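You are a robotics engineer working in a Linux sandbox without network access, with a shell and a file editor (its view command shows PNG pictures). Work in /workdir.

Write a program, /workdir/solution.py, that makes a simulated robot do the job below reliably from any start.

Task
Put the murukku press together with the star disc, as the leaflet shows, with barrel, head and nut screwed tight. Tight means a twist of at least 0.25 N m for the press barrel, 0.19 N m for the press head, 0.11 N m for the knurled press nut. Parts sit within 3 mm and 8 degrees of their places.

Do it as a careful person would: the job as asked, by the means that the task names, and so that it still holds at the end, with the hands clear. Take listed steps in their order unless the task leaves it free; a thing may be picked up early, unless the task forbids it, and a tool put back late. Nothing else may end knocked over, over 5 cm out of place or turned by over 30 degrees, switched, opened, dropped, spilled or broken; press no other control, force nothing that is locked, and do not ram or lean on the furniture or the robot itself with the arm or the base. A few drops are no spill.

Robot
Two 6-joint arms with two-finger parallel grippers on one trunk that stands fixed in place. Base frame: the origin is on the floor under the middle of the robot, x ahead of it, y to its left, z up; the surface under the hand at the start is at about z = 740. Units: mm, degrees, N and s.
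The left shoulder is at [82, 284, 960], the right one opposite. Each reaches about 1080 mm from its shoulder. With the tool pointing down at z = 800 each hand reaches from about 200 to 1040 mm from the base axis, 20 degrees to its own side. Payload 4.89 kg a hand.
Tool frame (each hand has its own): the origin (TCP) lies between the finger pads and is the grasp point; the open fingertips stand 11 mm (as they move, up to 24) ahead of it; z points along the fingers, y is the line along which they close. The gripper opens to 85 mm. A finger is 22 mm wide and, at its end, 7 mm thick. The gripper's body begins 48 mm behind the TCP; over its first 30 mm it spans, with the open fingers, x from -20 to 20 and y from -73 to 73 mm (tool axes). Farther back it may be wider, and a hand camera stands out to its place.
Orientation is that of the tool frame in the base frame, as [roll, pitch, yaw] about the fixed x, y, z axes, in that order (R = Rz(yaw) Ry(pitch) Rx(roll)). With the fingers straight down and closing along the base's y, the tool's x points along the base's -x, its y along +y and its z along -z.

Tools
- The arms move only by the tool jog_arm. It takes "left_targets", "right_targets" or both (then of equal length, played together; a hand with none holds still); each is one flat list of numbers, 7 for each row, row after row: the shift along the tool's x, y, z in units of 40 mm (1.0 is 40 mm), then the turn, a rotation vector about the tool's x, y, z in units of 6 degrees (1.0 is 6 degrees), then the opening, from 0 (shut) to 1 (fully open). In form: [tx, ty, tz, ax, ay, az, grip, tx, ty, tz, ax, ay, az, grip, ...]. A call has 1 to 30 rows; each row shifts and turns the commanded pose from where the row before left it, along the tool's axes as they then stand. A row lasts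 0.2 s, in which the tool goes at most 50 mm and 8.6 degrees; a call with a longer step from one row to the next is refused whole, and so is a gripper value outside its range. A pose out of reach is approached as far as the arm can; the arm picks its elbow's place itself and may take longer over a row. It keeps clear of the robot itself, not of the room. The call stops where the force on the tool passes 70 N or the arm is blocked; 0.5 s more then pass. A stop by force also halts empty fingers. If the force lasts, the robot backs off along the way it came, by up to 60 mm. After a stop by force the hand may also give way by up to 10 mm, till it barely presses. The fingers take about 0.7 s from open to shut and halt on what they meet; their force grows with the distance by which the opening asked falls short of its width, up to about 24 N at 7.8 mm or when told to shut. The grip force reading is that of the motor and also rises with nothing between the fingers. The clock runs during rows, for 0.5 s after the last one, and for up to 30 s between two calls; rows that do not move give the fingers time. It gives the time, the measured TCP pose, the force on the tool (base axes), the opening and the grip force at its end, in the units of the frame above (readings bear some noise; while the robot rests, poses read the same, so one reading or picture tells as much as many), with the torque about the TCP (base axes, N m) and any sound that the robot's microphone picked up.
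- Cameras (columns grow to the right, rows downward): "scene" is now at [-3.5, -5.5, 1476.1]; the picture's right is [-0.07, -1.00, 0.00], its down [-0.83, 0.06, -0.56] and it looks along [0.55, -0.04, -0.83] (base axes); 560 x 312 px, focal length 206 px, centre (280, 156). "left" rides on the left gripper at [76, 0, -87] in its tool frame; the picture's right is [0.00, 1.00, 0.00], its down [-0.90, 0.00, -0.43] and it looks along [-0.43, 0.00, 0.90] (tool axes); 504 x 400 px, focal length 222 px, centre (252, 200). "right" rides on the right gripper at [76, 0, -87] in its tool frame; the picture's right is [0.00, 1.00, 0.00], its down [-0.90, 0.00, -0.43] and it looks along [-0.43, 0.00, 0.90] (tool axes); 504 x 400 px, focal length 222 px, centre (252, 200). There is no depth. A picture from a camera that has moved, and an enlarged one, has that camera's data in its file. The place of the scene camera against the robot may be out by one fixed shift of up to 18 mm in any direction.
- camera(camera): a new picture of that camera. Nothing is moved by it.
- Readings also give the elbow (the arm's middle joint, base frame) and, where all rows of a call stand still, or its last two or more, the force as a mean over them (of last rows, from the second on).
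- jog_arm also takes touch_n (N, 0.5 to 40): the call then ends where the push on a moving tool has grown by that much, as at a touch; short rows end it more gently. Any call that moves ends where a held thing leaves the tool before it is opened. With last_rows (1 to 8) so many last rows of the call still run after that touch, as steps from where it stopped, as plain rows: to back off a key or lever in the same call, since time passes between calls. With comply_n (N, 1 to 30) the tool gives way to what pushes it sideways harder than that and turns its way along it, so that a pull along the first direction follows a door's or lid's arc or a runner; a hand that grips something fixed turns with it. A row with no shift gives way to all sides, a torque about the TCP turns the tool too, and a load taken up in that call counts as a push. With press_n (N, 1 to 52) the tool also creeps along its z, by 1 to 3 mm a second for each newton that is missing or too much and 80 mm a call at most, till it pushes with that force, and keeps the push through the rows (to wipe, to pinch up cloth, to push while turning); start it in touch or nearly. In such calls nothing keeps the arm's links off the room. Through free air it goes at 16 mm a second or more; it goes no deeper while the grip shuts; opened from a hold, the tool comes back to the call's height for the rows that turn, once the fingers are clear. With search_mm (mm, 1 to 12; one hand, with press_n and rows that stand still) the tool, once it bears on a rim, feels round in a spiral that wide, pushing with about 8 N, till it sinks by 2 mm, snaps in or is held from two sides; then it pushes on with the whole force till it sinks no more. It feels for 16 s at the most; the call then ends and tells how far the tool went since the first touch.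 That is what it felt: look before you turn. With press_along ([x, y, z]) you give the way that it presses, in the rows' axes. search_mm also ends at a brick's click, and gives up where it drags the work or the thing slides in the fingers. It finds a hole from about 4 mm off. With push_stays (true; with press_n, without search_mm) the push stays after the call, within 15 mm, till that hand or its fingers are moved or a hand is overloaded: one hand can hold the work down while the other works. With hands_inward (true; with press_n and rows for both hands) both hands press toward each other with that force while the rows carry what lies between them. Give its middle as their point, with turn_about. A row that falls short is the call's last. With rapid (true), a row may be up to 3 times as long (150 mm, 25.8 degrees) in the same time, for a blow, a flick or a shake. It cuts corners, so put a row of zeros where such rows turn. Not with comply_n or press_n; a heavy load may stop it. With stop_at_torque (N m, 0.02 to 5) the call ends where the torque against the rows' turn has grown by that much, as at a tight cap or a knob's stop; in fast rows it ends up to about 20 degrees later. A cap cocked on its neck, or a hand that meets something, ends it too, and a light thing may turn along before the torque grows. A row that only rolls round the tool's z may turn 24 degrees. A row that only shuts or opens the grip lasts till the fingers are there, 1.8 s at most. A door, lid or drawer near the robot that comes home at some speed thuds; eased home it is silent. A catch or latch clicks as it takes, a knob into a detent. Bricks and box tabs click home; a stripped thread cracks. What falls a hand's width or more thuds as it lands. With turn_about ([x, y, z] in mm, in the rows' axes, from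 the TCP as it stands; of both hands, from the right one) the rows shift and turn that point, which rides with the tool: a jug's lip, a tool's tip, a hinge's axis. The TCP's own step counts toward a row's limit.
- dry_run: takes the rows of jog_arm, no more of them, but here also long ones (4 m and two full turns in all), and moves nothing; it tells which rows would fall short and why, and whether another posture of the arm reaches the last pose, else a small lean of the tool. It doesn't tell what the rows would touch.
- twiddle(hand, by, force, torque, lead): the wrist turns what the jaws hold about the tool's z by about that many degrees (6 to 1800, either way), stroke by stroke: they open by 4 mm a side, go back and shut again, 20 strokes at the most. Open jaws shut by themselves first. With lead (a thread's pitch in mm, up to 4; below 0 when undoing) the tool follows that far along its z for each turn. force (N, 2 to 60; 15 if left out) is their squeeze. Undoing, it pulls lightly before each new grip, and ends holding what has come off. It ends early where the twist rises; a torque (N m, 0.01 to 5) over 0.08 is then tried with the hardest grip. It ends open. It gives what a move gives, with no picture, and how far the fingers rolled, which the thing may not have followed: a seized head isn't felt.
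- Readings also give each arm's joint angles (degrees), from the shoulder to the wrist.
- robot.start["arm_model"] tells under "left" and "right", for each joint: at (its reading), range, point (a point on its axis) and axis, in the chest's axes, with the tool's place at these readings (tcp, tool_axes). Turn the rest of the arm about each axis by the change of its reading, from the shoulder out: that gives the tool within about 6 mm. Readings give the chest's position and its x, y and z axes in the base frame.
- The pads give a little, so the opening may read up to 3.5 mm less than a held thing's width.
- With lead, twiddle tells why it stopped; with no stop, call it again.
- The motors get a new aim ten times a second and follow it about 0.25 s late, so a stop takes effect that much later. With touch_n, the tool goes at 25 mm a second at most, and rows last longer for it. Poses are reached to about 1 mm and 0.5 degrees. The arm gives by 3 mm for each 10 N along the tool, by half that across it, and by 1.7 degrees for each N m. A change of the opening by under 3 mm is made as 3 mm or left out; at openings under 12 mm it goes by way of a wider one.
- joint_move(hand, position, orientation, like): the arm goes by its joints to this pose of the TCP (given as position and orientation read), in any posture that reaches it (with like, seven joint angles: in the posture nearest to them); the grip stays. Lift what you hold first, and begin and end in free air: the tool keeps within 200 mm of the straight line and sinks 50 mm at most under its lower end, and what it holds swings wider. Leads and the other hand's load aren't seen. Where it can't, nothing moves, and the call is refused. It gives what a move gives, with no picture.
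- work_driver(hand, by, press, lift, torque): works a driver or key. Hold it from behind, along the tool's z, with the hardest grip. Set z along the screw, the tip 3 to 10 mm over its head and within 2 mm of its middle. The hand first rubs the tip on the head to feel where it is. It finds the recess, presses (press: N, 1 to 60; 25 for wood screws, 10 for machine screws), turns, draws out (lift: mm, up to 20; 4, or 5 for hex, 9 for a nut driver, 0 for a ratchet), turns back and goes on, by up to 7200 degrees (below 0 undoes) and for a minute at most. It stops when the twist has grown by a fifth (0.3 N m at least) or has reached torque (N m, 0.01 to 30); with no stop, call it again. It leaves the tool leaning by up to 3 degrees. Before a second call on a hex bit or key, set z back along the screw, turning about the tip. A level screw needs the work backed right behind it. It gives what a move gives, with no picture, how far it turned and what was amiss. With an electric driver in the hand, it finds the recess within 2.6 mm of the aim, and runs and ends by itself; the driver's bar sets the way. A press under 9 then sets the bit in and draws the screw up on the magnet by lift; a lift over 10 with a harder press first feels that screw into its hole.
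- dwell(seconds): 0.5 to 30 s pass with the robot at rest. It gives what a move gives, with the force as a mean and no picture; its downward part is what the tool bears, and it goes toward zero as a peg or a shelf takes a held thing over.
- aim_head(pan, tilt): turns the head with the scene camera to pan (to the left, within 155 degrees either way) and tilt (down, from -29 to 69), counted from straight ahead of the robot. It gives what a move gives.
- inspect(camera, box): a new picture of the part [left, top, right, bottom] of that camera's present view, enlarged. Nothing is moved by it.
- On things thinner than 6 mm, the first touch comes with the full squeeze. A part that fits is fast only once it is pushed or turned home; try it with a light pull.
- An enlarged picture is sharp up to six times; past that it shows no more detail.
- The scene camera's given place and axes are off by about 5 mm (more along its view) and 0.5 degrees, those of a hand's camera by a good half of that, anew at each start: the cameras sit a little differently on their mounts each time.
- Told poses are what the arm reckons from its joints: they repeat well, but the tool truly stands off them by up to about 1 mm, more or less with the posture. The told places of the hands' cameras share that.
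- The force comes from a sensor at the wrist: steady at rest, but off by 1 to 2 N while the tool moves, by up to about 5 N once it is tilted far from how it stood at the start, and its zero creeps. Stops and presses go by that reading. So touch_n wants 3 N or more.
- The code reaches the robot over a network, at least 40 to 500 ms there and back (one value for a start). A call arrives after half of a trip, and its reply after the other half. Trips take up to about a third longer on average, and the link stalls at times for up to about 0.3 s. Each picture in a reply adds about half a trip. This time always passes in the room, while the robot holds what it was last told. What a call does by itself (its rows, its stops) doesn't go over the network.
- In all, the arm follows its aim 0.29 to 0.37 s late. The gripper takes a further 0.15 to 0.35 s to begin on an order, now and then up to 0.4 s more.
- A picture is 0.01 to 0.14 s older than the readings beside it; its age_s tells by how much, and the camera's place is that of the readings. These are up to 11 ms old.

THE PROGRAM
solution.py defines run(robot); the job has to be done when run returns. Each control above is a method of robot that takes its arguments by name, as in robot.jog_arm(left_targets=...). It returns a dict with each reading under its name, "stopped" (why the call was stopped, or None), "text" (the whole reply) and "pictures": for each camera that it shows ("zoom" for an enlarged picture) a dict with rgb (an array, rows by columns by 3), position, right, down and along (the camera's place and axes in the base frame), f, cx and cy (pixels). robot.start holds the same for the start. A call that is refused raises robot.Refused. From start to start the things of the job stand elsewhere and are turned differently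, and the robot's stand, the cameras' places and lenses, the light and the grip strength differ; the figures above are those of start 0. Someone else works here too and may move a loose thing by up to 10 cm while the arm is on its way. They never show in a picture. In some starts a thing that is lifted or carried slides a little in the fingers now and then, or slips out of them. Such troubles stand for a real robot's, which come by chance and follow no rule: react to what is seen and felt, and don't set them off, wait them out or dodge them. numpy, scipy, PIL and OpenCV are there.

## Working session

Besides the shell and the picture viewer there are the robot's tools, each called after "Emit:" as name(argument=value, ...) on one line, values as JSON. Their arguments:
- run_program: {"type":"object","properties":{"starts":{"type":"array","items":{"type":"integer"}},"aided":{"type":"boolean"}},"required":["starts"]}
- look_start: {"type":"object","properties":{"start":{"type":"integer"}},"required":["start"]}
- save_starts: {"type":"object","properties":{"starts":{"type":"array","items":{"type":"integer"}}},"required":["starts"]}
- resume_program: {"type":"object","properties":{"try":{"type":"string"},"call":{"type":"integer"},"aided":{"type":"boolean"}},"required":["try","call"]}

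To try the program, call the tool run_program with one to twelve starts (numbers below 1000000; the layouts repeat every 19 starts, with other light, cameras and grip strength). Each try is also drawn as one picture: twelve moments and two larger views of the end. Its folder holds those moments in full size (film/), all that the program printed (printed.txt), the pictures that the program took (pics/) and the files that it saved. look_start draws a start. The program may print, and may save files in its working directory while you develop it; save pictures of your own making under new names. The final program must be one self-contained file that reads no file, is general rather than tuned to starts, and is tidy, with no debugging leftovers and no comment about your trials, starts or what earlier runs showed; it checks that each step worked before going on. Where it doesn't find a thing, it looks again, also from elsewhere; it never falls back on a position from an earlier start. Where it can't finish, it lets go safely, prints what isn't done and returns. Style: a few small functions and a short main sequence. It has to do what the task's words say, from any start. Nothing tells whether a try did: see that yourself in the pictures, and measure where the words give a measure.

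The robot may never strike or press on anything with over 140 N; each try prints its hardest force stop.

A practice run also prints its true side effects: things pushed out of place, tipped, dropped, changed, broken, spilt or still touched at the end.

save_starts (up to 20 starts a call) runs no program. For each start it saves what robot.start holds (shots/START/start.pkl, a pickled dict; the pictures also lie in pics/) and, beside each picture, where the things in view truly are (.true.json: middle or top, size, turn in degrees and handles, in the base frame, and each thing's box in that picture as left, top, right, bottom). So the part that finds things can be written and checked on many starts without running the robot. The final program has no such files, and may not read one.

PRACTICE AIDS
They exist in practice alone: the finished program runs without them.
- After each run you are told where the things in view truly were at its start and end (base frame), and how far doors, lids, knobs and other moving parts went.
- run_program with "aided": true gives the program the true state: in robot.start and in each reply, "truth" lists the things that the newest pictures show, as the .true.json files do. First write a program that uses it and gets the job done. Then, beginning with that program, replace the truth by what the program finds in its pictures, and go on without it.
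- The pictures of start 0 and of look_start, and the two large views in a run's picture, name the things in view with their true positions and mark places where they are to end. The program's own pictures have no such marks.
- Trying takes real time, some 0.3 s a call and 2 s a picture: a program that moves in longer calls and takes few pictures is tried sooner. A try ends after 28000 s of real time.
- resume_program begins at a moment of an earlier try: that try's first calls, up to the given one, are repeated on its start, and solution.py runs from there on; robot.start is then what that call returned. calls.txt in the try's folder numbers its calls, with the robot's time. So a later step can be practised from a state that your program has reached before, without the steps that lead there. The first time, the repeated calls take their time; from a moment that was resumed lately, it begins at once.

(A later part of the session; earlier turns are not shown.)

```bash
cd /workdir && awk '/STEP 4/,/STEP 6/' runs/042_start28/log.txt | cut -c1-260 | head -70; echo ......; awk '/STEP 11/,0' runs/042_start28/log.txt | cut -c1-230 | head -60
```

```text
[ 607 #364] STEP 4 fit_part piston cpu 72
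[ 612 #366]      jog r park [ 481.3 -417.6  835. ] F [1.2 0.6 0.8] Tz 0.00 op 84.8 q7 -18  hardest press of base, trunk or arm so far: 36 N | stops so far: 1
[ 612 #366]   pick left piston
[ 615 #369]      jog l viewpoints [580.9 243.7 830. ] F [0.  0.1 0.3] Tz 0.00 op 85.1 q7 4  hardest press of base, trunk or arm so far: 36 N | stops so far: 1
[ 618 #372]      jog l viewpoints [579.8 303.4 829.9] F [-0.1  0.4  0. ] Tz -0.02 op 85.1 q7 -2  hardest press of base, trunk or arm so far: 36 N | stops so far: 1
[ 618 #374]    update he:7 sp:319,53 sp:332,230 pi:1 cr:6 nu:3 gr:4 wa:3 le:745,43
[ 618 #374]    search51 look piston 0.63 [554.9 272.8 761.9] est-true [-0.1 -0.2  0.9] tilt 24.3/24
[ 618 #378]    choose [555.8 285.4 789.8] az -94 lean 24
[ 624 #379]      jog l g [579.9 303.1 829.8] F [0.  0.3 0.2] Tz -0.01 op 32.0 q7 -2  hardest press of base, trunk or arm so far: 36 N | stops so far: 1
[ 628 #380]      jog l pick [556.8 299.4 821.8] F [-0.2  0.2  0.3] Tz 0.00 op 32.0 q7 71  hardest press of base, trunk or arm so far: 36 N | stops so far: 1
[ 628 #381]    fit52 pick piston sup 0.63 shift [ 0.   0.1 -0.1] turn 0.2 est-true [-0.1 -0.1  0.8] tilt 24.2/24
[ 628 #381]    fit53 pick piston sup 0.62 shift [-0.   0.3 -0.7] turn 0.2 est-true [-0.1  0.1  0.1] tilt 24.0/24
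[ 631 #382]      jog l close_in 4 [556.3 289.9 798. ] F [ 0.9 -0.1  0.1] Tz -0.09 op 32.0 q7 72  hardest press of base, trunk or arm so far: 36 N | stops so far: 1
[ 634 #383]      jog l close_in 4 [555.6 285.4 789.8] F [ 0.1  0.4 -0.1] Tz 0.01 op 32.0 q7 72  hardest press of base, trunk or arm so far: 36 N | stops so far: 1
[ 636 #384]      jog l g [555.6 285.4 789.7] F [0.2 0.1 0.6] Tz -0.03 op 15.7 q7 72  hardest press of base, trunk or arm so far: 36 N | stops so far: 1
[ 636 #384]      grip l [555.6 285.4 789.7] op 15.7 f 38.7 F [0.2 0.1 0.6]
[ 637 #385]      jog l pick [555.6 285.5 819.4] F [ 0.7  0.2 -0.1] Tz -0.10 op 15.7 q7 72  hardest press of base, trunk or arm so far: 36 N | stops so far: 1
[ 637 #385]   insert left piston
[ 637 #387]    choose [ 458.6 -107.6  858.1] az 180 lean 1
[ 642 #388]      jog l insert [ 458.4 -108.1  910.9] F [ 0.1  0.7 -0.3] Tz 0.03 op 15.7 q7 41  hardest press of base, trunk or arm so far: 36 N | stops so far: 1
[ 642 #389]    fit54 sight_part piston sup 0.58 shift [ 0.5  0.4 -0.6] turn 0.7 est-true [-0.   0.6 -0.3] tilt 0.8/1
[ 642 #390]    fit55 sight_press press sup 0.53 shift [-0.3  0.1  0. ] turn 0.1 est-true [-0.7 -0.4]
[ 645 #391]      jog l insert [ 458.6 -107.8  892.2] F [0.  0.4 0.6] Tz 0.00 op 15.7 q7 41  hardest press of base, trunk or arm so far: 36 N | stops so far: 1
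[ 645 #392]    fit56 sight_part piston sup 0.59 shift [ 0.  -0.2 -0.4] turn 0.3 est-true [ 0.7 -0.2 -0.5] tilt 0.4/0
[ 645 #393]    fit57 sight_press press sup 0.54 shift [ 0.1 -0.1  0. ] turn 0.0 est-true [-0.6 -0.4]
[ 648 #394]      jog l insert [ 458.2 -108.6  889. ] F [0.  0.5 0.1] Tz 0.00 op 15.7 q7 41  hardest press of base, trunk or arm so far: 36 N | stops so far: 1
[ 649 #395]      jog l insert [ 458.4 -107.6  885.6] F [-0.1  0.6 -0.3] Tz 0.03 op 15.7 q7 42  hardest press of base, trunk or arm so far: 36 N | stops so far: 1
[ 655 #396]      jog l insert 3 [ 458.  -107.3  858.7] F [0.4 0.4 0.2] Tz 0.02 op 15.7 q7 41  hardest press of base, trunk or arm so far: 36 N | stops so far: 1
[ 655 #396]    height 71.5
[ 657 #397]    MOVED press piston [458.0, -107.0, 828.0] -> [458.0, -107.0, 759.0] tilt 0
[ 657 #397]      jog l g [ 458.  -107.2  858.6] F [0.1 0.4 0.2] Tz 0.02 op 22.4 q7 41  hardest press of base, trunk or arm so far: 36 N | stops so far: 1
[ 657 #397]      let go l [ 458.  -107.2  858.6] op 22.4
[ 659 #398]      jog l release [ 458.3 -107.6  898.9] F [-0.1  0.6 -0.3] Tz -0.02 op 22.4 q7 41  hardest press of base, trunk or arm so far: 36 N | stops so far: 1
[ 659 #398]   sits left piston
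[ 661 #399]      jog l g [ 458.1 -107.5  899. ] F [-0.1  0.3 -0.4] Tz -0.02 op 85.1 q7 41  hardest press of base, trunk or arm so far: 36 N | stops so far: 1
[ 664 #402]      jog l viewpoints [ 534.9 -138.3  860.9] F [0.1 0.4 0.3] Tz 0.02 op 85.1 q7 39  hardest press of base, trunk or arm so far: 36 N | stops so far: 1
[ 664 #403]    fit58 sight_press press sup 0.44 shift [0.2 0.4 0. ] turn 0.0 est-true [-0.4  0.1]
[ 666 #405]      jog l viewpoints [533.9 -77.2 860.5] F [ 0.3  0.2 -0.2] Tz -0.01 op 85.1 q7 35  hardest press of base, trunk or arm so far: 36 N | stops so far: 1
[ 666 #406]    fit59 sight_press press sup 0.44 shift [-0.4 -0.   0.1] turn 0.1 est-true [-0.7 -0. ]
[ 666 #407]    fit60 sits piston sup 0.61 shift [-0.5  0.1 -2.9] turn 0.4 est-true [-0.2  0.1 -0.4] tilt 0.4/0
[ 666 #407]   truth ba [0. 0. 6.] t0 pi [-1.   0.   3.5] t0
[ 666 #407] STEP 5 fit_part head cpu 76
[ 666 #407]   pick left head
[ 672 #410]      jog l viewpoints [436.8 192.  830.8] F [0.7 0.8 0.2] Tz 0.01 op 85.1 q7 14  hardest press of base, trunk or arm so far: 36 N | stops so far: 1
[ 674 #413]      jog l viewpoints [436.  251.4 830.3] F [-0.2 -0.2  0. ] Tz 0.00 op 85.1 q7 5  hardest press of base, trunk or arm so far: 36 N | stops so far: 1
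[ 674 #415]    update he:1 sp:319,53 sp:332,230 cr:6 nu:3 gr:4 wa:2 le:745,43
[ 674 #415]    search61 look head 0.42 [408.7 214.7 764.6] est-true [ 0.7 -0.3 -0.4] tilt 109.9/109
[ 674 #424]    choose [434.7 199.9 787.7] az 150 lean -25
[ 684 #425]      jog l g [436.  251.4 830.2] F [ 0.   0.6 -0.2] Tz -0.01 op 73.3 q7 5  hardest press of base, trunk or arm so far: 36 N | stops so far: 1
[ 687 #426]      jog l pick [421.8 207.5 819.5] F [ 0.7 -0.3 -0.5] Tz -0.02 op 73.3 q7 -22  hardest press of base, trunk or arm so far: 36 N | stops so far: 1
[ 687 #427]    fit62 pick head sup 0.44 shift [0.1 0.  0.2] turn 0.4 est-true [ 0.8 -0.3 -0.2] tilt 110.2/109
[ 687 #427]    fit63 pick head sup 0.46 shift [ 0.8 -0.4 -0.5] turn 0.1 est-true [ 1.6 -0.7 -0.7] tilt 110.3/109
[ 690 #428]      jog l close_in 4 [431.4 201.7 796.1] F [ 0.8 -0.5 -0.4] Tz 0.00 op 73.3 q7 -21  hardest press of base, trunk or arm so far: 36 N | stops so far: 1
[ 693 #429]      jog l close_in 4 [434.7 199.6 787.8] F [ 0.2 -0.1 -0.8] Tz 0.00 op 73.3 q7 -21  hardest press of base, trunk or arm so far: 36 N | stops so far: 1
[ 695 #430]      jog l g [434.6 199.7 787.8] F [ 0.  -0.3 -0.7] Tz 0.01 op 56.3 q7 -21  hardest press of base, trunk or arm so far: 36 N | stops so far: 1
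[ 695 #430]      grip l [434.6 199.7 787.8] op 56.3 f 38.4 F [ 0.  -0.3 -0.7]
[ 697 #431]      jog l pick [433.8 200.  817.7] F [ 0.4 -0.4 -2.9] Tz -0.01 op 56.3 q7 -21  hardest press of base, trunk or arm so far: 36 N | stops so far: 1
[ 697 #435]    choose [ 557.5 -135.   765. ] az -120 lean 60
[ 697 #435]   set_down left
[ 708 #436]      jog l set_down [ 559.6 -134.3  794.5] F [ 0.7  0.8 -0.5] Tz -0.10 op 56.3 q7 72  hardest press of base, trunk or arm so far: 36 N | stops so far: 1
[ 710 #437]      jog l set_down 4 [ 557.  -135.4  775.4] F [ 1.2  0.9 -0.4] Tz -0.13 op 56.3 q7 72  hardest press of base, trunk or arm so far: 36 N | stops so far: 1
[ 714 #438]      jog l set_down 3 [ 557.1 -134.9  764.1] F [0.8 0.8 1.7] Tz -0.09 op 56.3 q7 71 STOP row 14 (left hand): the force on the tool changed by as muc hardest press of base, trunk or arm so far: 36 N | stops so far: 1
[ 716 #439]    MOVED press head [544.0, -156.0, 793.0] -> [555.0, -141.0, 785.0] tilt 0
[ 716 #439]      jog l g [ 557.1 -134.9  764.1] F [0.9 0.7 1.5] Tz -0.10 op 68.8 q7 71  hardest press of base, trunk or arm so far: 36 N | stops so far: 1
[ 716 #439]      let go l [ 557.1 -134.9  764.1] op 68.8
[ 718 #440]      jog l release [ 574.8 -105.5  783.8] F [1.2 0.7 1. ] Tz -0.14 op 68.8 q7 66  hardest press of base, trunk or arm so far: 36 N | stops so far: 1
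[ 718 #440]   pick left head
[ 719 #441]      jog l g [ 574.7 -104.7  783.6] F [1.1 0.9 0.7] Tz -0.12 op 85.1 q7 66  hardest press of base, trunk or arm so far: 36 N | stops so far: 1
[ 724 #444]      jog l viewpoints [ 579.1 -110.8  855.1] F [0.3 0.4 0.1] Tz 0.00 op 85.1 q7 35  hardest press of base, trunk or arm so far: 36 N | stops so far: 1
[ 727 #447]      jog l viewpoints [ 579.3 -171.9  854.4] F [0.  0.7 0.4] Tz 0.01 op 85.1 q7 39  hardest press of base, trunk or arm so far: 36 N | stops so far: 1
......
[1319 #763] STEP 11 fit_part grip cpu 103
[1319 #763]   steady left
[1325 #765]      jog r park [ 480.3 -418.2  834.9] F [ 1.2 -0.5  0.4] Tz 0.02 op 85.1 q7 -18  hardest press of base, trunk or arm so far: 36 N | stops so far: 1
[1330 #766]      jog l steady [470.1 -49.3 850.6] F [1.6 0.  0.7] Tz -0.26 op 84.8 q7 92  hardest press of base, trunk or arm so far: 36 N | stops so far: 1
[1330 #767]    fit117 sight_press press sup 0.43 shift [-0.  -0.4 -0.1] turn 0.0 est-true [-0.6 -0.6]
[1335 #768]      jog l close_in 4 [463.  -93.1 836.4] F [1.4 0.1 0.8] Tz -0.26 op 84.8 q7 109  hardest press of base, trunk or arm so far: 36 N | stops so far: 1
[1337 #769]      jog l close_in 4 [ 461.2 -100.9  833.1] F [1.7 0.2 0.9] Tz -0.26 op 84.8 q7 111  hardest press of base, trunk or arm so far: 36 N | stops so far: 1
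[1340 #770]      jog l g [ 461.1 -100.6  833.4] F [1.9 2.4 1. ] Tz -0.26 op 57.0 q7 111  hardest press of base, trunk or arm so far: 36 N | stops so far: 1
[1340 #770]      grip l [ 461.1 -100.6  833.4] op 57.0 f 38.2 F [1.9 2.4 1. ]
[1340 #770]   pick right grip
[1342 #773]      jog r viewpoints [ 620.5 -478.9  829.9] F [ 0.4 -0.2  0.2] Tz 0.02 op 85.1 q7 -20  hardest press of base, trunk or arm so far: 36 N | stops so far: 1
[1345 #776]      jog r viewpoints [ 619.8 -539.   830.2] F [ 0.1 -0.1 -0.7] Tz -0.01 op 85.1 q7 -25  hardest press of base, trunk or arm so far: 36 N | stops so far: 1
[1345 #778]    update sp:319,53 sp:332,230 gr:1 le:745,43
[1345 #778]    search118 look grip 0.46 [ 594.5 -508.7  754.1] est-true [-0.5  0.3  0.1] tilt 0.8/0
[1345 #782]    choose [ 594.5 -508.7  778. ] az 180 lean 0
[1350 #783]      jog r g [ 620.  -538.8  830.1] F [ 0.8  0.1 -0.1] Tz 0.02 op 33.9 q7 -25  hardest press of base, trunk or arm so far: 36 N | stops so far: 1
[1352 #784]      jog r pick [ 595.3 -508.8  812.3] F [ 0.9 -0.5  0.6] Tz 0.02 op 33.9 q7 -24  hardest press of base, trunk or arm so far: 36 N | stops so far: 1
[1352 #785]    fit119 pick grip sup 0.46 shift [-0.1 -0.2  0.1] turn 0.4 est-true [-0.6  0.1  0.2] tilt 0.4/0
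[1352 #785]    fit120 pick grip sup 0.42 shift [ 0.  -0.1  0. ] turn 0.0 est-true [-0.6  0.1  0.2] tilt 0.4/0
[1355 #786]      jog r close_in 4 [ 594.  -508.6  787.7] F [ 0.3 -0.8  0.7] Tz 0.02 op 33.9 q7 -24  hardest press of base, trunk or arm so far: 36 N | stops so far: 1
[1358 #787]      jog r close_in 4 [ 594.7 -508.6  778.1] F [ 1.1 -0.6  0.5] Tz 0.03 op 33.9 q7 -24  hardest press of base, trunk or arm so far: 36 N | stops so far: 1
[1360 #788]      jog r g [ 594.7 -508.6  778.1] F [ 0.7 -0.4  2. ] Tz 0.03 op 17.6 q7 -24  hardest press of base, trunk or arm so far: 36 N | stops so far: 1
[1360 #788]      grip r [ 594.7 -508.6  778.1] op 17.6 f 39.1 F [ 0.7 -0.4  2. ]
[1361 #789]      jog r pick [ 594.7 -508.6  807.5] F [ 1.1  0.1 -0.5] Tz 0.00 op 17.6 q7 -24  hardest press of base, trunk or arm so far: 36 N | stops so far: 1
[1361 #789]   insert right grip
[1361 #791]    choose [ 470.5 -158.9  940.1] az -180 lean 0
[1366 #792]      jog r insert [ 470.7 -158.8  996.9] F [ 1.2 -0.3 -0.1] Tz 0.00 op 17.6 q7 16  hardest press of base, trunk or arm so far: 36 N | stops so far: 1
[1366 #793]    fit121 sight_part grip sup 0.45 shift [ 0.4 -0.2 -0. ] turn 0.1 est-true [-0.3 -0.1 -0. ] tilt 0.3/0
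[1366 #794]    fit122 sight_press press sup 0.46 shift [ 0.6  0.9 -0. ] turn 0.0 est-true [-0.   0.4]
[1366 #795]    fit123 sight_crank crank sup 0.33 shift [-0.6 -1.  -0. ] turn 1.6 est-true [ 2.  -1.5 -0.2] tilt 0.0/0
[1370 #796]      jog r insert [ 471.1 -158.8  974.4] F [ 0.5  0.1 -0.1] Tz 0.02 op 17.6 q7 16  hardest press of base, trunk or arm so far: 36 N | stops so far: 1
[1370 #797]    fit124 sight_part grip sup 0.39 shift [-0.2 -0.1 -0.1] turn 0.2 est-true [-0.2 -0.1 -0.6] tilt 0.4/1
[1370 #798]    fit125 sight_press press sup 0.45 shift [-0.3 -0.  -0. ] turn 0.0 est-true [-0.3  0.3]
[1370 #799]    fit126 sight_crank crank sup 0.37 shift [-0.  -0.8 -0. ] turn 0.3 est-true [ 1.6 -1.5 -0.2] tilt 0.0/0
[1374 #800]      jog r insert [ 470.3 -159.   972.4] F [ 0.5 -0.4 -0.4] Tz 0.02 op 17.6 q7 16  hardest press of base, trunk or arm so far: 36 N | stops so far: 1
[1375 #801]      jog r insert [ 470.2 -158.8  969.3] F [ 1.1 -0.1 -0.2] Tz 0.03 op 17.6 q7 16  hardest press of base, trunk or arm so far: 36 N | stops so far: 1
[1377 #802]      jog r insert 3 [ 470.1 -158.7  966. ] F [ 0.1 -0.1  0.4] Tz 0.02 op 17.6 q7 16 STOP row 6 (right hand): the force on the tool changed by as muc hardest press of base, trunk or arm so far: 36 N | stops so far: 1
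[1378 #803]      jog r insert [ 470.  -160.   974.9] F [ 0.9 -1.  -0.2] Tz 0.01 op 17.6 q7 16  hardest press of base, trunk or arm so far: 36 N | stops so far: 1
[1378 #804]    fit127 sight_part grip sup 0.40 shift [ 0.   0.4 -0. ] turn 0.0 est-true [-0.3  0.3 -0.1] tilt 0.6/1
[1378 #805]    fit128 sight_press press sup 0.45 shift [ 0.2  0.2 -0. ] turn 0.0 est-true [-0.   0.4]
[1378 #806]    fit129 sight_crank crank sup 0.37 shift [ 0.1 -0.6  0. ] turn 0.1 est-true [ 1.8 -1.2 -0.1] tilt 0.0/0
[1381 #807]      jog r insert [ 470.1 -158.8  973. ] F [ 1.3 -0.2 -0.5] Tz 0.02 op 17.6 q7 16  hardest press of base, trunk or arm so far: 36 N | stops so far: 1
[1382 #808]      jog r insert [ 470.  -158.8  969. ] F [ 1.3 -1.2 -0.4] Tz 0.01 op 17.6 q7 16  hardest press of base, trunk or arm so far: 36 N | stops so far: 1
[1384 #809]      jog r insert 3 [ 470.4 -159.   966. ] F [ 0.5 -0.7 -0.6] Tz 0.02 op 17.6 q7 16 STOP row 6 (right hand): the force on the tool changed by as muc hardest press of base, trunk or arm so far: 36 N | stops so far: 1
[1386 #810]      jog r insert [ 470.4 -158.8  975. ] F [ 1.1 -0.5 -0.1] Tz 0.02 op 17.6 q7 16  hardest press of base, trunk or arm so far: 36 N | stops so far: 1
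[1386 #811]    fit130 sight_part grip sup 0.40 shift [-0.  -0.1 -0.1] turn 0.0 est-true [ 0.3  0.3 -0.1] tilt 0.3/0
[1386 #812]    fit131 sight_press press sup 0.45 shift [-0.2 -0.1 -0. ] turn 0.0 est-true [-0.2  0.3]
[1386 #813]    fit132 sight_crank crank sup 0.35 shift [ 0.1 -0.6 -0. ] turn 0.0 est-true [ 1.6 -1.3 -0.2] tilt 0.0/0
[1389 #814]      jog r insert [ 470.5 -158.6  972.9] F [ 1.1 -1.   0. ] Tz 0.01 op 17.6 q7 16  hardest press of base, trunk or arm so far: 36 N | stops so far: 1
[1390 #815]      jog r insert [ 471.4 -159.8  968.8] F [1.1 0.  0.1] Tz 0.02 op 17.6 q7 16  hardest press of base, trunk or arm so far: 36 N | stops so far: 1
[1392 #816]      jog r insert 3 [ 471.4 -159.7  966. ] F [ 0.7 -0.7  0.5] Tz 0.02 op 17.6 q7 16 STOP row 6 (right hand): the force on the tool changed by as muc hardest press of base, trunk or arm so far: 36 N | stops so far: 1
[1393 #817]      jog r insert [ 469.5 -159.1  975. ] F [ 0.5 -1.3 -1. ] Tz 0.00 op 17.6 q7 16  hardest press of base, trunk or arm so far: 36 N | stops so far: 1
[1393 #818]    fit133 sight_part grip sup 0.40 shift [0.5 0.  0.1] turn 0.2 est-true [ 0.7  0.  -0.1] tilt 0.8/1
[1393 #819]    fit134 sight_press press sup 0.45 shift [ 0.2  0.  -0.1] turn 0.0 est-true [0.  0.3]
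[1393 #820]    fit135 sight_crank crank sup 0.36 shift [ 0.  -0.6  0. ] turn 0.0 est-true [ 1.8 -1.3 -0.1] tilt 0.0/0
[1397 #821]      jog r insert [ 469.6 -158.9  972.4] F [ 1.6 -1.2 -0.7] Tz 0.01 op 17.6 q7 17  hardest press of base, trunk or arm so far: 36 N | stops so far: 1
[1398 #822]      jog r insert [ 468.7 -157.6  969.3] F [ 1.3 -0.8  0.4] Tz 0.02 op 17.6 q7 17  hardest press of base, trunk or arm so far: 36 N | stops so far: 1
[1400 #823]      jog r insert 3 [ 468.6 -157.9  966. ] F [ 1.3 -0.4  0.6] Tz 0.02 op 17.6 q7 17 STOP row 6 (right hand): the force on the tool changed by as muc hardest press of base, trunk or arm so far: 36 N | stops so far: 1
[1401 #824]      jog r insert [ 469.9 -159.6  975.3] F [ 0.5 -0.5 -0.2] Tz 0.01 op 17.6 q7 16  hardest press of base, trunk or arm so far: 36 N | stops so far: 1
[1401 #825]    fit136 sight_part grip sup 0.39 shift [-0.3 -0.1 -0.1] turn 0.1 est-true [-0.  -0.6  0.1] tilt 0.4/0
```

```bash
cd /workdir && awk '/STEP 9/,/STEP 10/' runs/042_start21/log.txt | cut -c1-230 | head -70; echo ......; awk '/STEP 11/,0' runs/042_start25/log.txt | cut -c1-230 | head -60
```

```text
[ 718 #548] STEP 9 fit_part nut cpu 107
[ 722 #550]   pick right nut
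[ 726 #558]    update sp:588,203 sp:593,381 nu:1 gr:6 le:964,189
[ 726 #558]    search89 look nut 0.60 [ 625.  -342.3  758.9] est-true [-0.  -0.3  1.9] tilt 0.5/0
[ 726 #562]    choose [ 625.  -342.3  779.3] az 180 lean 0
[ 730 #565]    fit90 pick nut sup 0.47 shift [ 0.  -0.1 -0.6] turn 0.2 est-true [ 0.  -0.4  1.3] tilt 0.2/0
[ 730 #565]    fit91 pick nut sup 0.47 shift [ 0.  -0.2 -0.3] turn 0.1 est-true [ 0.  -0.6  1. ] tilt 0.2/0
[ 737 #568]      grip r [ 624.6 -343.1  778.5] op 22.0 f 24.8 F [0.5 0.5 0.4]
[ 738 #569]   insert right nut
[ 738 #571]    choose [722.3  48.9 939.2] az -180 lean 0
[ 742 #573]    fit92 sight_part nut sup 0.29 shift [ 0.5  0.6 -0. ] turn 0.1 est-true [ 0.7 -0.9  1.8] tilt 0.1/0
[ 742 #574]    fit93 sight_press press sup 0.51 shift [-1.4 -0.3  0. ] turn 0.1 est-true [-0.7 -0.3]
[ 744 #576]    fit94 sight_part nut sup 0.31 shift [ 0.7 -0.5 -0.1] turn 0.0 est-true [ 0.9 -0.2  1. ] tilt 0.1/0
[ 744 #577]    fit95 sight_press press sup 0.52 shift [ 0.5 -0.2  0. ] turn 0.0 est-true [-0.1 -0.6]
[ 748 #580]      jog r insert 3 [721.   47.8 941.5] F [1.1 0.1 0.7] Tz 0.01 op 22.0 q7 26 STOP row 5 (right hand): the force on the tool changed by as muc 
[ 749 #582]    fit96 sight_part nut sup 0.31 shift [-0.3 -0.1 -0.3] turn 0.2 est-true [ 1.1 -1.3  1.4] tilt 0.5/1
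[ 749 #583]    fit97 sight_press press sup 0.52 shift [-0.4  2.5  0. ] turn 0.0 est-true [-0.4 -0.1]
[ 753 #586]      jog r insert 3 [720.9  50.7 941.5] F [1.3 0.3 0.2] Tz -0.01 op 22.0 q7 26 STOP row 6 (right hand): the force on the tool changed by as muc 
[ 754 #588]    fit98 sight_part nut sup 0.31 shift [ 0.3  0.1 -0.1] turn 0.0 est-true [ 1.1 -0.6  1.2] tilt 0.2/0
[ 754 #589]    fit99 sight_press press sup 0.52 shift [-0.9  0.3  0. ] turn 0.0 est-true [-0.3 -0.8]
[ 759 #592]      jog r insert 3 [720.2  51.1 941.4] F [ 1.7 -0.5  0.2] Tz 0.00 op 22.0 q7 26 STOP row 7 (right hand): the force on the tool changed by as muc 
[ 760 #594]    fit100 sight_part nut sup 0.32 shift [ 0.4  0.3 -0.1] turn 0.3 est-true [ 1.1 -0.5  0.2] tilt 0.4/0
[ 760 #595]    fit101 sight_press press sup 0.51 shift [-1.5  0.2  0. ] turn 0.0 est-true [ 0.3 -0.6]
[ 763 #598]      jog r insert 3 [716.7  51.8 945. ] F [ 2.2 -0.2  0.5] Tz 0.01 op 22.0 q7 26 STOP row 4 (right hand): the force on the tool changed by as muc 
[ 764 #600]    fit102 sight_part nut sup 0.32 shift [-0.3 -0.3 -0.2] turn 0.0 est-true [ 1.4 -0.8  1.2] tilt 0.4/0
[ 764 #601]    fit103 sight_press press sup 0.51 shift [-0.1 -0.2  0. ] turn 0.0 est-true [ 0.2 -0.8]
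[ 768 #604]      jog r insert 3 [717.7  50.2 944. ] F [1.6 0.9 0.6] Tz 0.00 op 22.0 q7 26 STOP row 6 (right hand): the force on the tool changed by as muc 
[ 769 #606]    fit104 sight_part nut sup 0.33 shift [ 0.4  0.1 -0.1] turn 0.1 est-true [ 1.1 -0.8  0.1] tilt 0.1/0
[ 769 #607]    fit105 sight_press press sup 0.52 shift [-0.2  0.1 -0. ] turn 0.0 est-true [ 0.  -0.7]
[ 773 #610]      jog r insert 3 [718.4  51.7 944.1] F [ 1.2 -0.4  0.1] Tz 0.00 op 22.0 q7 26 STOP row 6 (right hand): the force on the tool changed by as muc 
[ 774 #612]    fit106 sight_part nut sup 0.33 shift [ 0.  -0.  -0.1] turn 0.1 est-true [ 1.3 -1.1  0.4] tilt 0.2/0
[ 774 #613]    fit107 sight_press press sup 0.52 shift [ 0.4 -0.1  0. ] turn 0.0 est-true [ 0.4 -0.9]
[ 778 #616]      jog r insert 3 [716.2  50.7 945.3] F [ 0.9  0.7 -0.1] Tz 0.00 op 22.0 q7 26 STOP row 5 (right hand): the force on the tool changed by as muc 
[ 779 #618]    fit108 sight_part nut sup 0.31 shift [-0.3 -0.1 -0.2] turn 0.2 est-true [ 0.9 -0.9  0.7] tilt 0.4/0
[ 779 #619]    fit109 sight_press press sup 0.52 shift [-0.4  0.2  0. ] turn 0.0 est-true [ 0.1 -0.7]
[ 783 #622]      jog r insert 3 [718.6  50.1 941.5] F [1.4 0.4 0.7] Tz 0.01 op 22.0 q7 26 STOP row 6 (right hand): the force on the tool changed by as muc 
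[ 783 #622]    height 172.0
[ 784 #623]      let go r [718.5  50.1 941.5] op 33.8
[ 786 #624]   sits right nut
[ 789 #629]    fit110 sight_press press sup 0.53 shift [-0.  -0.6  0.1] turn 0.1 est-true [-1.  -0.4]
[ 791 #632]    fit111 sight_press press sup 0.52 shift [ 0.4 -0.2  0.1] turn 0.1 est-true [-0.6 -0.6]
[ 791 #633]    fit112 sits nut sup 0.44 shift [ 0.9 -0.1  1.6] turn 0.3 est-true [ 0.5 -0.7  0.6] tilt 0.3/0
[ 791 #633]   truth wa [  0.   -1.  163.3] t8 nu [  0.    0.  171.9] t0
[ 791 #633] STEP 10 screw nut cpu 114
[1029 #765] STEP 99 withdraw ring cpu 121
[1031 #766]      let go l [721.1  59.9 833.4] op 73.4
[1040 #771]   truth nu [  0.    0.  165.9] t0 gr [ 12.  -50.  161.8] t0
[1040 #771] !!! Done.
......
[1114 #793] STEP 11 fit_part grip cpu 105
[1114 #793]   steady left
[1122 #797]    fit121 sight_press press sup 0.47 shift [ 0.8 -0.3 -0.2] turn 0.0 est-true [0.6 0. ]
[1131 #800]      grip l [492.9 -11.7 833.6] op 56.4 f 38.6 F [ 0.9 -1.7  4.3]
[1131 #800]   pick right grip
[1135 #808]    update sp:361,141 sp:353,321 gr:1 le:718,167
[1135 #808]    search122 look grip 0.49 [ 286.9 -291.8  762.7] est-true [-0.1  0.2  0.7] tilt 1.7/0
[1135 #812]    choose [ 291.4 -293.   786. ] az 165 lean 15
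[1140 #815]    fit123 pick grip sup 0.52 shift [-0.1  0.  -0. ] turn 0.9 est-true [-0.2  0.2  0.7] tilt 0.9/0
[1140 #815]    fit124 pick grip sup 0.52 shift [ 0.2 -0.   0.3] turn 0.2 est-true [-0.1  0.2  1. ] tilt 1.1/0
[1146 #818]      grip r [ 291.8 -293.2  785.9] op 17.7 f 39.0 F [ 0.7 -0.8  0.9]
[1148 #819]   insert right grip
[1148 #821]    choose [507.6 -70.7 939.4] az 164 lean 15
[1152 #823]    fit125 sight_part grip sup 0.36 shift [0.1 0.1 0. ] turn 0.3 est-true [ 0.2 -0.2  0.3] tilt 0.3/1
[1152 #824]    fit126 sight_press press sup 0.58 shift [-0.7  0.1 -0. ] turn 0.0 est-true [-0.1  0.1]
[1152 #825]    fit127 sight_crank crank sup 0.24 shift [ 0.2 -0.4 -0. ] turn 1.0 est-true [ 2.7 -1.1 -0.2] tilt 0.0/0
[1154 #827]    fit128 sight_part grip sup 0.39 shift [0.  0.2 0.1] turn 0.2 est-true [ 0.1 -0.1  0.3] tilt 0.4/1
[1154 #828]    fit129 sight_press press sup 0.56 shift [ 0.3  0.5 -0. ] turn 0.0 est-true [0.2 0.5]
[1154 #829]    fit130 sight_crank crank sup 0.32 shift [-1.  -1.7  0. ] turn 2.8 est-true [ 1.4 -2.1 -0.1] tilt 0.0/0
[1159 #832]      jog r insert 3 [504.6 -73.1 965.6] F [ 0.6 -0.9  1.3] Tz -0.03 op 17.7 q7 35 STOP row 5 (right hand): the force on the tool changed by as muc 
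[1160 #834]    fit131 sight_part grip sup 0.37 shift [ 0.2 -0.2  0. ] turn 0.0 est-true [-0.1  0.1  0.9] tilt 0.1/0
[1160 #835]    fit132 sight_press press sup 0.57 shift [ 0.2 -0.3 -0. ] turn 0.0 est-true [0.5 0.2]
[1160 #836]    fit133 sight_crank crank sup 0.57 shift [-1.3 -0.1  0. ] turn 3.8 est-true [ 0.1 -1.  -0.1] tilt 0.0/0
[1168 #839]      jog r insert 3 [500.6 -71.2 944.2] F [ 2.5 -1.3  1.3] Tz -0.04 op 17.7 q7 36 STOP row 26 (right hand): the force on the tool changed by as mu 
[1168 #839]    height 166.9
[1170 #840]    MOVED crank grip [496.0, -70.0, 921.0] -> [496.0, -71.0, 916.0] tilt 0
[1170 #840]      let go r [500.6 -71.2 944.1] op 29.2
[1171 #841]   sits right grip
[1175 #846]    fit134 sight_press press sup 0.50 shift [-0.5  0.5 -0. ] turn 0.1 est-true [-0.1  0.7]
[1177 #849]    fit135 sight_press press sup 0.44 shift [-0.  -0.4  0. ] turn 0.0 est-true [-0.   0.3]
[1177 #850]    fit136 sits grip sup 0.50 shift [-0.5 -0.2  0.8] turn 0.7 est-true [-0.2  0.7  1. ] tilt 0.7/0
[1177 #850]   truth nu [  0.    0.  164.9] t0 gr [  5.  -52.  161.8] t0
[1177 #850] STEP 99 withdraw ring cpu 109
[1179 #851]      let go l [492.9 -11.7 833.6] op 72.8
[1188 #856]   truth nu [  0.    0.  164.9] t0 gr [  5.  -52.  161.8] t0
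[1188 #856] !!! Done.
```

```bash
cd /workdir && grep -n "hardest press" runs/042_start*/log.txt | awk -F: '{print $1}' | uniq -c; grep -n -m1 "hardest press" runs/042_start28/log.txt; n=$(grep -n -m1 "hardest press" runs/042_start28/log.txt | cut -d: -f1); sed -n "$((n-25)),$((n+6))p" runs/042_start28/log.txt | cut -c1-260; cat runs/042_start28/printed.txt
```

```text
    376 runs/042_start28/log.txt
135:[ 549 #329]      jog l close_in 4 [460.9 -94.7 765.2] F [1.1 0.  1.4] Tz -0.22 op 84.8 q7 107 STOP row 7 (left hand): the arm was blocked (forearm on somethin the left forearm leant on something, up to 52 N | hardest press of base, trunk or arm so far: 36 N | stops so far: 1
[ 406 #277]    fit41 sight_press press sup 0.51 shift [-0.   0.2  0. ] turn 0.0 est-true [-0.   0.3]
[ 412 #280]      jog r insert 3 [ 456.4 -105.9  838.9] F [0.6 0.5 1.1] Tz 0.02 op 48.0 q7 23 STOP row 10 (right hand): the force on the tool changed by as mu 
[ 412 #280]    height 12.2
[ 414 #281]      let go r [ 456.4 -105.9  838.9] op 60.2
[ 416 #282]   sits right barrel
[ 420 #287]    fit42 sight_press press sup 0.51 shift [-0.3 -0.2  0.1] turn 0.1 est-true [-0.3  0.2]
[ 423 #290]    fit43 sight_press press sup 0.52 shift [ 0.2 -0.3  0.2] turn 0.0 est-true [-0.1 -0.1]
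[ 423 #291]    fit44 sits barrel sup 0.52 shift [-0.4  0.2  0.1] turn 0.5 est-true [-0.5  0.1  0.1] tilt 0.5/0
[ 423 #291]   truth st [-61. -62.   0.] t0 ba [ 0.  0. 12.] t0
[ 423 #291] STEP 3 screw barrel cpu 70
[ 423 #291]   run_in right barrel
[ 430 #295]    fit45 sight_press press sup 0.55 shift [-0.2  0.3 -0. ] turn 0.0 est-true [-0.4  0.1]
[ 438 #298]      grip r [ 456.3 -105.5  833.7] op 48.0 f 38.5 F [-0.7  0.9  1.1]
[ 446 #299]      jog r roll 8 0.14 [ 456.5 -106.   831.8] F [-0.4 -0.6  6.6] Tz 0.05 op 48.0 q7 165  
[ 456 #303]      grip r [ 456.6 -105.8  833.5] op 48.0 f 38.2 F [0.8 0.2 1.1]
[ 464 #304]      jog r roll 8 0.14 [ 456.1 -104.9  831.7] F [-0.7 -1.   9.3] Tz 0.05 op 48.0 q7 165  
[ 474 #308]      grip r [ 456.7 -105.7  833.3] op 47.4 f 38.7 F [ 1.2 -0.3  0.9]
[ 483 #309]      jog r roll 8 0.14 [ 456.8 -105.4  831.6] F [-1.  -0.6  8.7] Tz 0.05 op 47.4 q7 165  
[ 493 #313]      grip r [ 456.8 -106.4  833.1] op 47.7 f 38.7 F [0.6 0.2 1.2]
[ 502 #314]      jog r roll 8 0.14 [ 456.6 -106.2  832. ] F [0.  1.  6.7] Tz 0.08 op 47.7 q7 165  
[ 512 #318]      grip r [ 456.5 -106.   833.6] op 48.0 f 38.4 F [-0.6 -0.3  0.8]
[ 523 #319]      jog r roll 8 0.14 [ 456.6 -105.7  832.4] F [0.2 0.6 5.6] Tz 0.09 op 47.7 q7 165  
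[ 526 #321]      let go r [ 456.6 -105.7  832.4] op 62.1
[ 528 #322]   steady left
[ 542 #327]    fit46 sight_press press sup 0.51 shift [0.3 0.9 0.3] turn 0.1 est-true [0.  0.1]
[ 549 #329]      jog l close_in 4 [460.9 -94.7 765.2] F [1.1 0.  1.4] Tz -0.22 op 84.8 q7 107 STOP row 7 (left hand): the arm was blocked (forearm on somethin the left forearm leant on something, up to 52 N | hardest press of base, trunk or arm so far: 36 N | 
[ 552 #330]      jog l g 3 [461.5 -95.7 765.4] F [1.6 1.6 3.4] Tz -0.16 op 56.3 q7 107  the left forearm leant on something, up to 19 N | hardest press of base, trunk or arm so far: 36 N | stops so far: 1
[ 552 #330]      grip l [461.5 -95.7 765.4] op 56.3 f 38.7 F [1.6 1.6 3.4]
[ 552 #330]   tighten right barrel
[ 554 #331]      jog r g [ 479.4 -415.8  834.2] F [0.  0.2 0.2] Tz 0.00 op 65.3 q7 -18  the left forearm leant on something, up to 19 N | hardest press of base, trunk or arm so far: 36 N | stops so far: 1
[ 557 #332]      jog r tighten [ 456.6 -105.1  886.4] F [ 1.2 -0.2  1.2] Tz 0.01 op 65.3 q7 -75  the left forearm leant on something, up to 18 N | hardest press of base, trunk or arm so far: 36 N | stops so far: 1
[ 557 #333]    fit47 sight_press press sup 0.55 shift [ 2.2 -2.6 -0.3] turn 0.1 est-true [ 0.2 -0.6]
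fit_part (grip): the grip does not go into its place
Done.
```

```bash
cd /workdir && ls runs/042_start28 runs/042_start28/film; sed -n 325,333p runs/042_start28/calls.txt | cut -c1-300; sed -n 135,160p runs/042_start28/log.txt | cut -c1-250; grep -c leant runs/0[34]*/log.txt
```

```text
runs/042_start28:
calls.txt
dbg
film
film.png
log.txt
pics
printed.txt
solution.py
state0.pkl
state1.pkl
state10.pkl
state11.pkl
state2.pkl
state3.pkl
state4.pkl
state5.pkl
state6.pkl
state7.pkl
state8.pkl
state9.pkl
state99.pkl

runs/042_start28/film:
00_0s.png
01_63s.png
02_113s.png
03_169s.png
04_262s.png
05_364s.png
06_564s.png
07_778s.png
08_966s.png
09_1131s.png
10_1400s.png
11_1632s.png
325 537.1 s jog_arm
326 542.1 s jog_arm
327 542.6 s inspect
328 546.9 s jog_arm
329 549.3 s jog_arm
330 552.1 s jog_arm
331 553.9 s jog_arm
332 557.3 s jog_arm
333 557.6 s inspect
[ 549 #329]      jog l close_in 4 [460.9 -94.7 765.2] F [1.1 0.  1.4] Tz -0.22 op 84.8 q7 107 STOP row 7 (left hand): the arm was blocked (forearm on somethin the left forearm leant on something, up to 52 N | hardest press of base, trunk or arm so fa
[ 552 #330]      jog l g 3 [461.5 -95.7 765.4] F [1.6 1.6 3.4] Tz -0.16 op 56.3 q7 107  the left forearm leant on something, up to 19 N | hardest press of base, trunk or arm so far: 36 N | stops so far: 1
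[ 552 #330]      grip l [461.5 -95.7 765.4] op 56.3 f 38.7 F [1.6 1.6 3.4]
[ 552 #330]   tighten right barrel
[ 554 #331]      jog r g [ 479.4 -415.8  834.2] F [0.  0.2 0.2] Tz 0.00 op 65.3 q7 -18  the left forearm leant on something, up to 19 N | hardest press of base, trunk or arm so far: 36 N | stops so far: 1
[ 557 #332]      jog r tighten [ 456.6 -105.1  886.4] F [ 1.2 -0.2  1.2] Tz 0.01 op 65.3 q7 -75  the left forearm leant on something, up to 18 N | hardest press of base, trunk or arm so far: 36 N | stops so far: 1
[ 557 #333]    fit47 sight_press press sup 0.55 shift [ 2.2 -2.6 -0.3] turn 0.1 est-true [ 0.2 -0.6]
[ 569 #339]      jog r close_in 4 [ 459.3 -108.3  855.5] F [0.7 0.6 0.8] Tz 0.01 op 64.6 q7 -75  the left forearm leant on something, up to 8 N | hardest press of base, trunk or arm so far: 36 N | stops so far: 1
[ 571 #340]      jog r close_in 4 [ 459.1 -107.1  846.7] F [0.9 0.3 0.5] Tz 0.01 op 64.6 q7 -75  the left forearm leant on something, up to 7 N | hardest press of base, trunk or arm so far: 36 N | stops so far: 1
[ 574 #341]      jog r g [ 458.8 -107.3  845.9] F [0.8 0.3 0.9] Tz 0.01 op 47.7 q7 -75  the left forearm leant on something, up to 6 N | hardest press of base, trunk or arm so far: 36 N | stops so far: 1
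[ 574 #341]      twists -0.01 -0.00 -0.01 -0.01 -0.00
[ 574 #341]      grip r [ 458.8 -107.3  845.9] op 47.7 f 39.1 F [0.8 0.3 0.9]
[ 575 #342]    MOVED press head [411.0, 219.0, 766.0] -> [408.0, 215.0, 765.0] tilt 109
[ 575 #342]      jog r tighten [ 458.7 -107.2  845.9] F [0.7 0.5 0.7] Tz 0.23 op 47.7 q7 -73  the left forearm leant on something, up to 5 N | hardest press of base, trunk or arm so far: 36 N | stops so far: 1
[ 577 #343]      jog r tighten [ 458.7 -107.3  845.8] F [0.2 0.1 1.1] Tz 0.27 op 47.7 q7 -71  hardest press of base, trunk or arm so far: 36 N | stops so far: 1
[ 578 #344]      jog r tighten [ 458.7 -107.2  845.8] F [0.3 0.6 1. ] Tz 0.26 op 47.7 q7 -68  hardest press of base, trunk or arm so far: 36 N | stops so far: 1
[ 579 #345]      jog r tighten [ 458.9 -107.2  845.9] F [-2.1  0.9  0.6] Tz 0.32 op 47.7 q7 -66  hardest press of base, trunk or arm so far: 36 N | stops so far: 1
[ 581 #346]      jog r tighten [ 458.9 -107.2  845.8] F [-1.5  1.2  0.5] Tz 0.35 op 47.7 q7 -64  hardest press of base, trunk or arm so far: 36 N | stops so far: 1
[ 582 #347]      jog r tighten [ 458.7 -107.2  845.8] F [0.3 0.6 1.3] Tz 0.32 op 47.7 q7 -62  hardest press of base, trunk or arm so far: 36 N | stops so far: 1
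[ 584 #348]      jog r tighten [ 458.7 -107.2  845.8] F [0.4 0.  0.6] Tz 0.35 op 47.7 q7 -59  hardest press of base, trunk or arm so far: 36 N | stops so far: 1
[ 585 #349]      jog r tighten [ 458.9 -107.1  845.8] F [-2.7  0.2  1.2] Tz 0.83 op 47.7 q7 -58  hardest press of base, trunk or arm so far: 36 N | stops so far: 1
[ 586 #350]      jog r g [ 458.9 -107.1  845.9] F [ 0.4 -0.5  1.1] Tz -0.01 op 64.0 q7 -56  hardest press of base, trunk or arm so far: 36 N | stops so far: 1
[ 586 #350]      twists 0.23 0.27 0.26 0.32 0.35 0.32 0.35 0.83
[ 588 #351]      jog r release [ 459.1 -107.   887. ] F [ 1.3 -0.5  0.8] Tz -0.01 op 64.0 q7 -56  hardest press of base, trunk or arm so far: 36 N | stops so far: 1
[ 591 #352]      jog l g [460.9 -95.8 765.2] F [ 1.2 -0.1  0.6] Tz -0.21 op 85.1 q7 107  hardest press of base, trunk or arm so far: 36 N | stops so far: 1
[ 591 #352]      let go l [460.9 -95.8 765.2] op 85.1
runs/030_start0/log.txt:0
runs/030_start21/log.txt:63
runs/030_start22/log.txt:0
runs/030_start24/log.txt:43
runs/031_start22/log.txt:0
runs/032_start0/log.txt:0
runs/033_start0/log.txt:0
runs/034_start0/log.txt:0
runs/034_start21/log.txt:0
runs/034_start22/log.txt:0
runs/034_start24/log.txt:0
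runs/035_start22/log.txt:0
runs/036_start22/log.txt:0
runs/037_start22/log.txt:0
runs/038_start0/log.txt:0
runs/038_start21/log.txt:0
runs/038_start22/log.txt:0
runs/038_start24/log.txt:0
runs/038_start26/log.txt:0
runs/039_start24/log.txt:0
runs/040_start24/log.txt:0
runs/041_start22/log.txt:0
runs/042_start20/log.txt:0
runs/042_start21/log.txt:0
runs/042_start23/log.txt:0
runs/042_start25/log.txt:0
runs/042_start27/log.txt:0
runs/042_start28/log.txt:8
runs/042_start29/log.txt:0
```

View /workdir/runs/042_start28/film/06_564s.png

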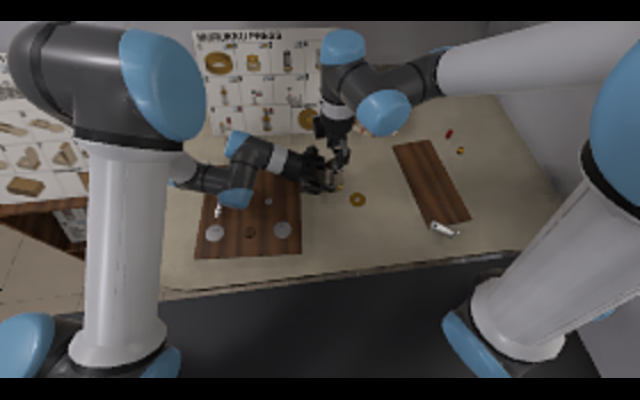

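```bash
cd /workdir && cat dev/fake.py; grep -m3 leant runs/030_start21/log.txt | cut -c1-260;  grep -m3 leant runs/030_start24/log.txt | cut -c1-260
```

```text
import pickle,sys,time,traceback
exec(open('/workdir/solution.py').read().split('# DEBUG')[0])
np.set_printoptions(precision=0,suppress=True,linewidth=200)
LAY=pickle.load(open('/workdir/dev/layouts.pkl','rb'))
NAMES={'press ring':RING,'star disc':DISC,'press barrel':BARREL,'press piston':PISTON,'press head':HEAD,'press crank':CRANK,'press washer':WASHER,'knurled press nut':NUT,'crank grip':GRIP,'ribbon disc':SPARES[0],'sieve disc':SPARES[1]}
def truth(k,rng=None):
    d=LAY[k]; s=np.array(d['star disc']['centre']); out={}
    for n,p in NAMES.items():
        t=d.get(n) or dict(centre=np.array(LAY[0][n]['centre'])-LAY[0]['star disc']['centre']+s,yaw=0,tilt=0)
        out[p]=pose(t['centre'],turn(UP,t['yaw'])@turn(Y,t['tilt']))@pose(-p.middle)
    t=d.get('murukku press leaflet') or dict(centre=s+[390,-80,115],yaw=-90)
    c=np.array(t['centre'])+turn(UP,t['yaw']+90)@[-96.5+80,0,0]; out[LEAFLET]=pose(c,turn(UP,t['yaw']+90)@turn(Y,-59))
    if rng is not None:
        for p in (HEAD,BARREL,PISTON,CRANK,NUT,GRIP,RING):
            for _ in range(50):
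                m=apply(out[p],p.middle); T=pose(m+[*rng.uniform(-70,70,2),0],turn(UP,rng.uniform(-90,90)))@pose(-m)@out[p]
                c=apply(T,p.cloud); o=np.vstack([apply(U,q.cloud) for q,U in out.items() if q is not p])
                if c[:,0].min()>s[0]-140 and np.linalg.norm(c[::3,None,:2]-o[None,::2,:2],axis=2).min()>15: out[p]=T; break
    return out
class Fake:
    class Refused(Exception): pass
    def __init__(s,k):
        s.start=pickle.load(open(f'/workdir/shots/{k}/start.pkl','rb')); s.t=0; s.calls=0; s.pics=0; s.want=0; s.notes=[]
    def dwell(s,**k): return {}
    def dry_run(s,**k): s.calls+=1; return {'text':''}
    def jog_arm(s,left_targets=None,right_targets=None,**o):
        a=B.arms[left_targets is None]; rows=np.reshape(left_targets or right_targets,(-1,7)); T=a.pose; q=a.read('joint angles'); s.calls+=1; s.t+=.2*len(rows)+1
        for i,r in enumerate(rows):
            pure=not r[:5].any()
            if np.linalg.norm(r[:3])*40>50 or np.linalg.norm(r[3:6])*6>(24 if pure else 8.6): raise s.Refused(str(r))
            T=T@pose(r[:3]*40,turn(r[3:6]*6))
            if pure: q[6]+=a.sense*r[5]*6
            elif i%5==4 or i==len(rows)-1:
                k=a.solve(T)
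                if k is None: s.notes.append(f'{a.side[0]} unreachable {T[:3,3]}')
                else: q=k
            if abs(q[6])>175: s.notes.append('q7 limit')
            if a.side=='right' and T[1,3]<TR[DISC][1,3]-615 and T[2,3]>860: s.notes.append(f'sill {T[:3,3]}')
        w=rows[-1,6]*85
        return {a.side+'_position':T[:3,3],a.side+'_orientation':Rotation.from_matrix(T[:3,:3]).as_euler('xyz',True),a.side+'_joint angles':q,a.side+'_opening':w or s.want,'stopped':'torque' if 'stop_at_torque' in o else None}
class Pic: pass
def shoot(a,w): R.pics+=1; R.t+=.7
Arm.shoot=shoot; Arm.picture=lambda *a:Pic(); table_tint=lambda s:1
g0=Arm.grip
def grip(a,w): R.want=w; g0(a,w)
Arm.grip=grip; Arm.twist=lambda a,p:.5*(B.worker.width==0)*(1 if a is B.worker else -1)
n0=insert
def insert(b,a,p):
    h,Q=n0(b,a,p)
    if p is BARREL: R.flips=getattr(R,'flips',0)+1; h=8.5 if R.flips==1 else 12
    return h,Q
fit=lambda part,T,*a,**k:(T,1); merit=lambda *a:1; calibrate=lambda p,T,ps:(np.zeros(6),T)
search=lambda part,*a:(1,pose(B.site) if part.name=='press' else B.places.get(part,TR[part]))
def update(b,views,least):
    if not least: b.places.update({p:T for p,T in TR.items() if p not in b.fitted})
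Bench.update=update
i0=Bench.__init__
def init(b,r):
    global B; i0(b,r); B=b
Bench.__init__=init
c0=Bench.choose
def choose(b,arm,options,width,also=lambda T:[T],skip=()):
    r=c0(b,arm,options,width,also,skip); T=r[0]
    if skip or arm.part:
        gap=min(gaps(b.obstacles(arm,skip),hand_boxes(width),U).min() for U in also(T)); who=(arm.part or skip[0]).name[:2]+('H' if width==85 else '')
        lean=np.degrees(np.arccos(-T[2,2]*.99999))
        if gap<10 or V: R.notes.append(f'{who}{"+" if arm.part else "-"} gap{gap:.0f} az{bearing(T[:3,0]):.0f} lean{lean*np.sign(T[2,0]):.0f} q7 {arm.solve(T)[6]:.0f}')
    return r
Bench.choose=choose
V='v' in sys.argv
for k in eval(sys.argv[1]):
    R=Fake(k%19); TR=truth(k%19,np.random.default_rng(k) if k>18 else None); t0=time.time(); OUT=[]; print=lambda m:OUT.append(m)
    if "t" in sys.argv: Trouble.__init__=lambda s,m:traceback.print_stack(limit=5) or Exception.__init__(s,m)
    run(R); del print; print(k,OUT[0],len(OUT),'t=%.0f calls=%d pics=%d cpu=%.0f'%(R.t,R.calls,R.pics,time.time()-t0),'; '.join(R.notes[:24 if V else 6]),flush=True)
[ 236 #222]      jog l insert 3 [710.5  59.2 835.8] F [-1.2  2.5  0. ] Tz -0.12 op 47.9 q7 -16 STOP row 12 (left hand): the arm was blocked (forearm on somethi left joints allow a turn about the tool's z of: [160.0, -190.0] | the left forearm leant on somethin
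[ 638 #472]      jog l tighten 0.36 [723.6  49.4 846.9] F [0.  0.4 0.7] Tz -0.20 op 47.2 q7 -44 STOP row 6 (left hand): the torque grew by the amount asked; the left joints allow a turn about the tool's z of: [130.0, -210.0] | the right forearm leant on someth
[ 647 #478]      jog l tighten 0.36 [724.3  50.2 847.3] F [ 0.2  0.6 -0.5] Tz -0.21 op 47.2 q7 -45 STOP row 6 (left hand): the torque grew by the amount asked; the left joints allow a turn about the tool's z of: [130.0, -220.0] | the right forearm leant on som
[ 567 #378]      jog l tighten 0.36 [605.7  37.3 846.4] F [-1.   0.6  0.3] Tz -0.22 op 48.0 q7 -36 STOP row 3 (left hand): the torque grew by the amount asked; the left joints allow a turn about the tool's z of: [140.0, -210.0] | the right forearm leant on som
[ 574 #383]      jog l g [604.4  37.  846.9] F [3.1 0.1 0.7] Tz 0.02 op 47.6 q7 -34  left joints allow a turn about the tool's z of: [140.0, -210.0] | the right forearm leant on something, up to 12 N
[ 576 #384]      jog l tighten 0.36 [605.   37.2 847.1] F [-2.6  1.5  4.2] Tz -0.16 op 48.0 q7 -36 STOP row 3 (left hand): the torque grew by the amount asked; the left joints allow a turn about the tool's z of: [140.0, -210.0] | the right forearm leant on som
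```

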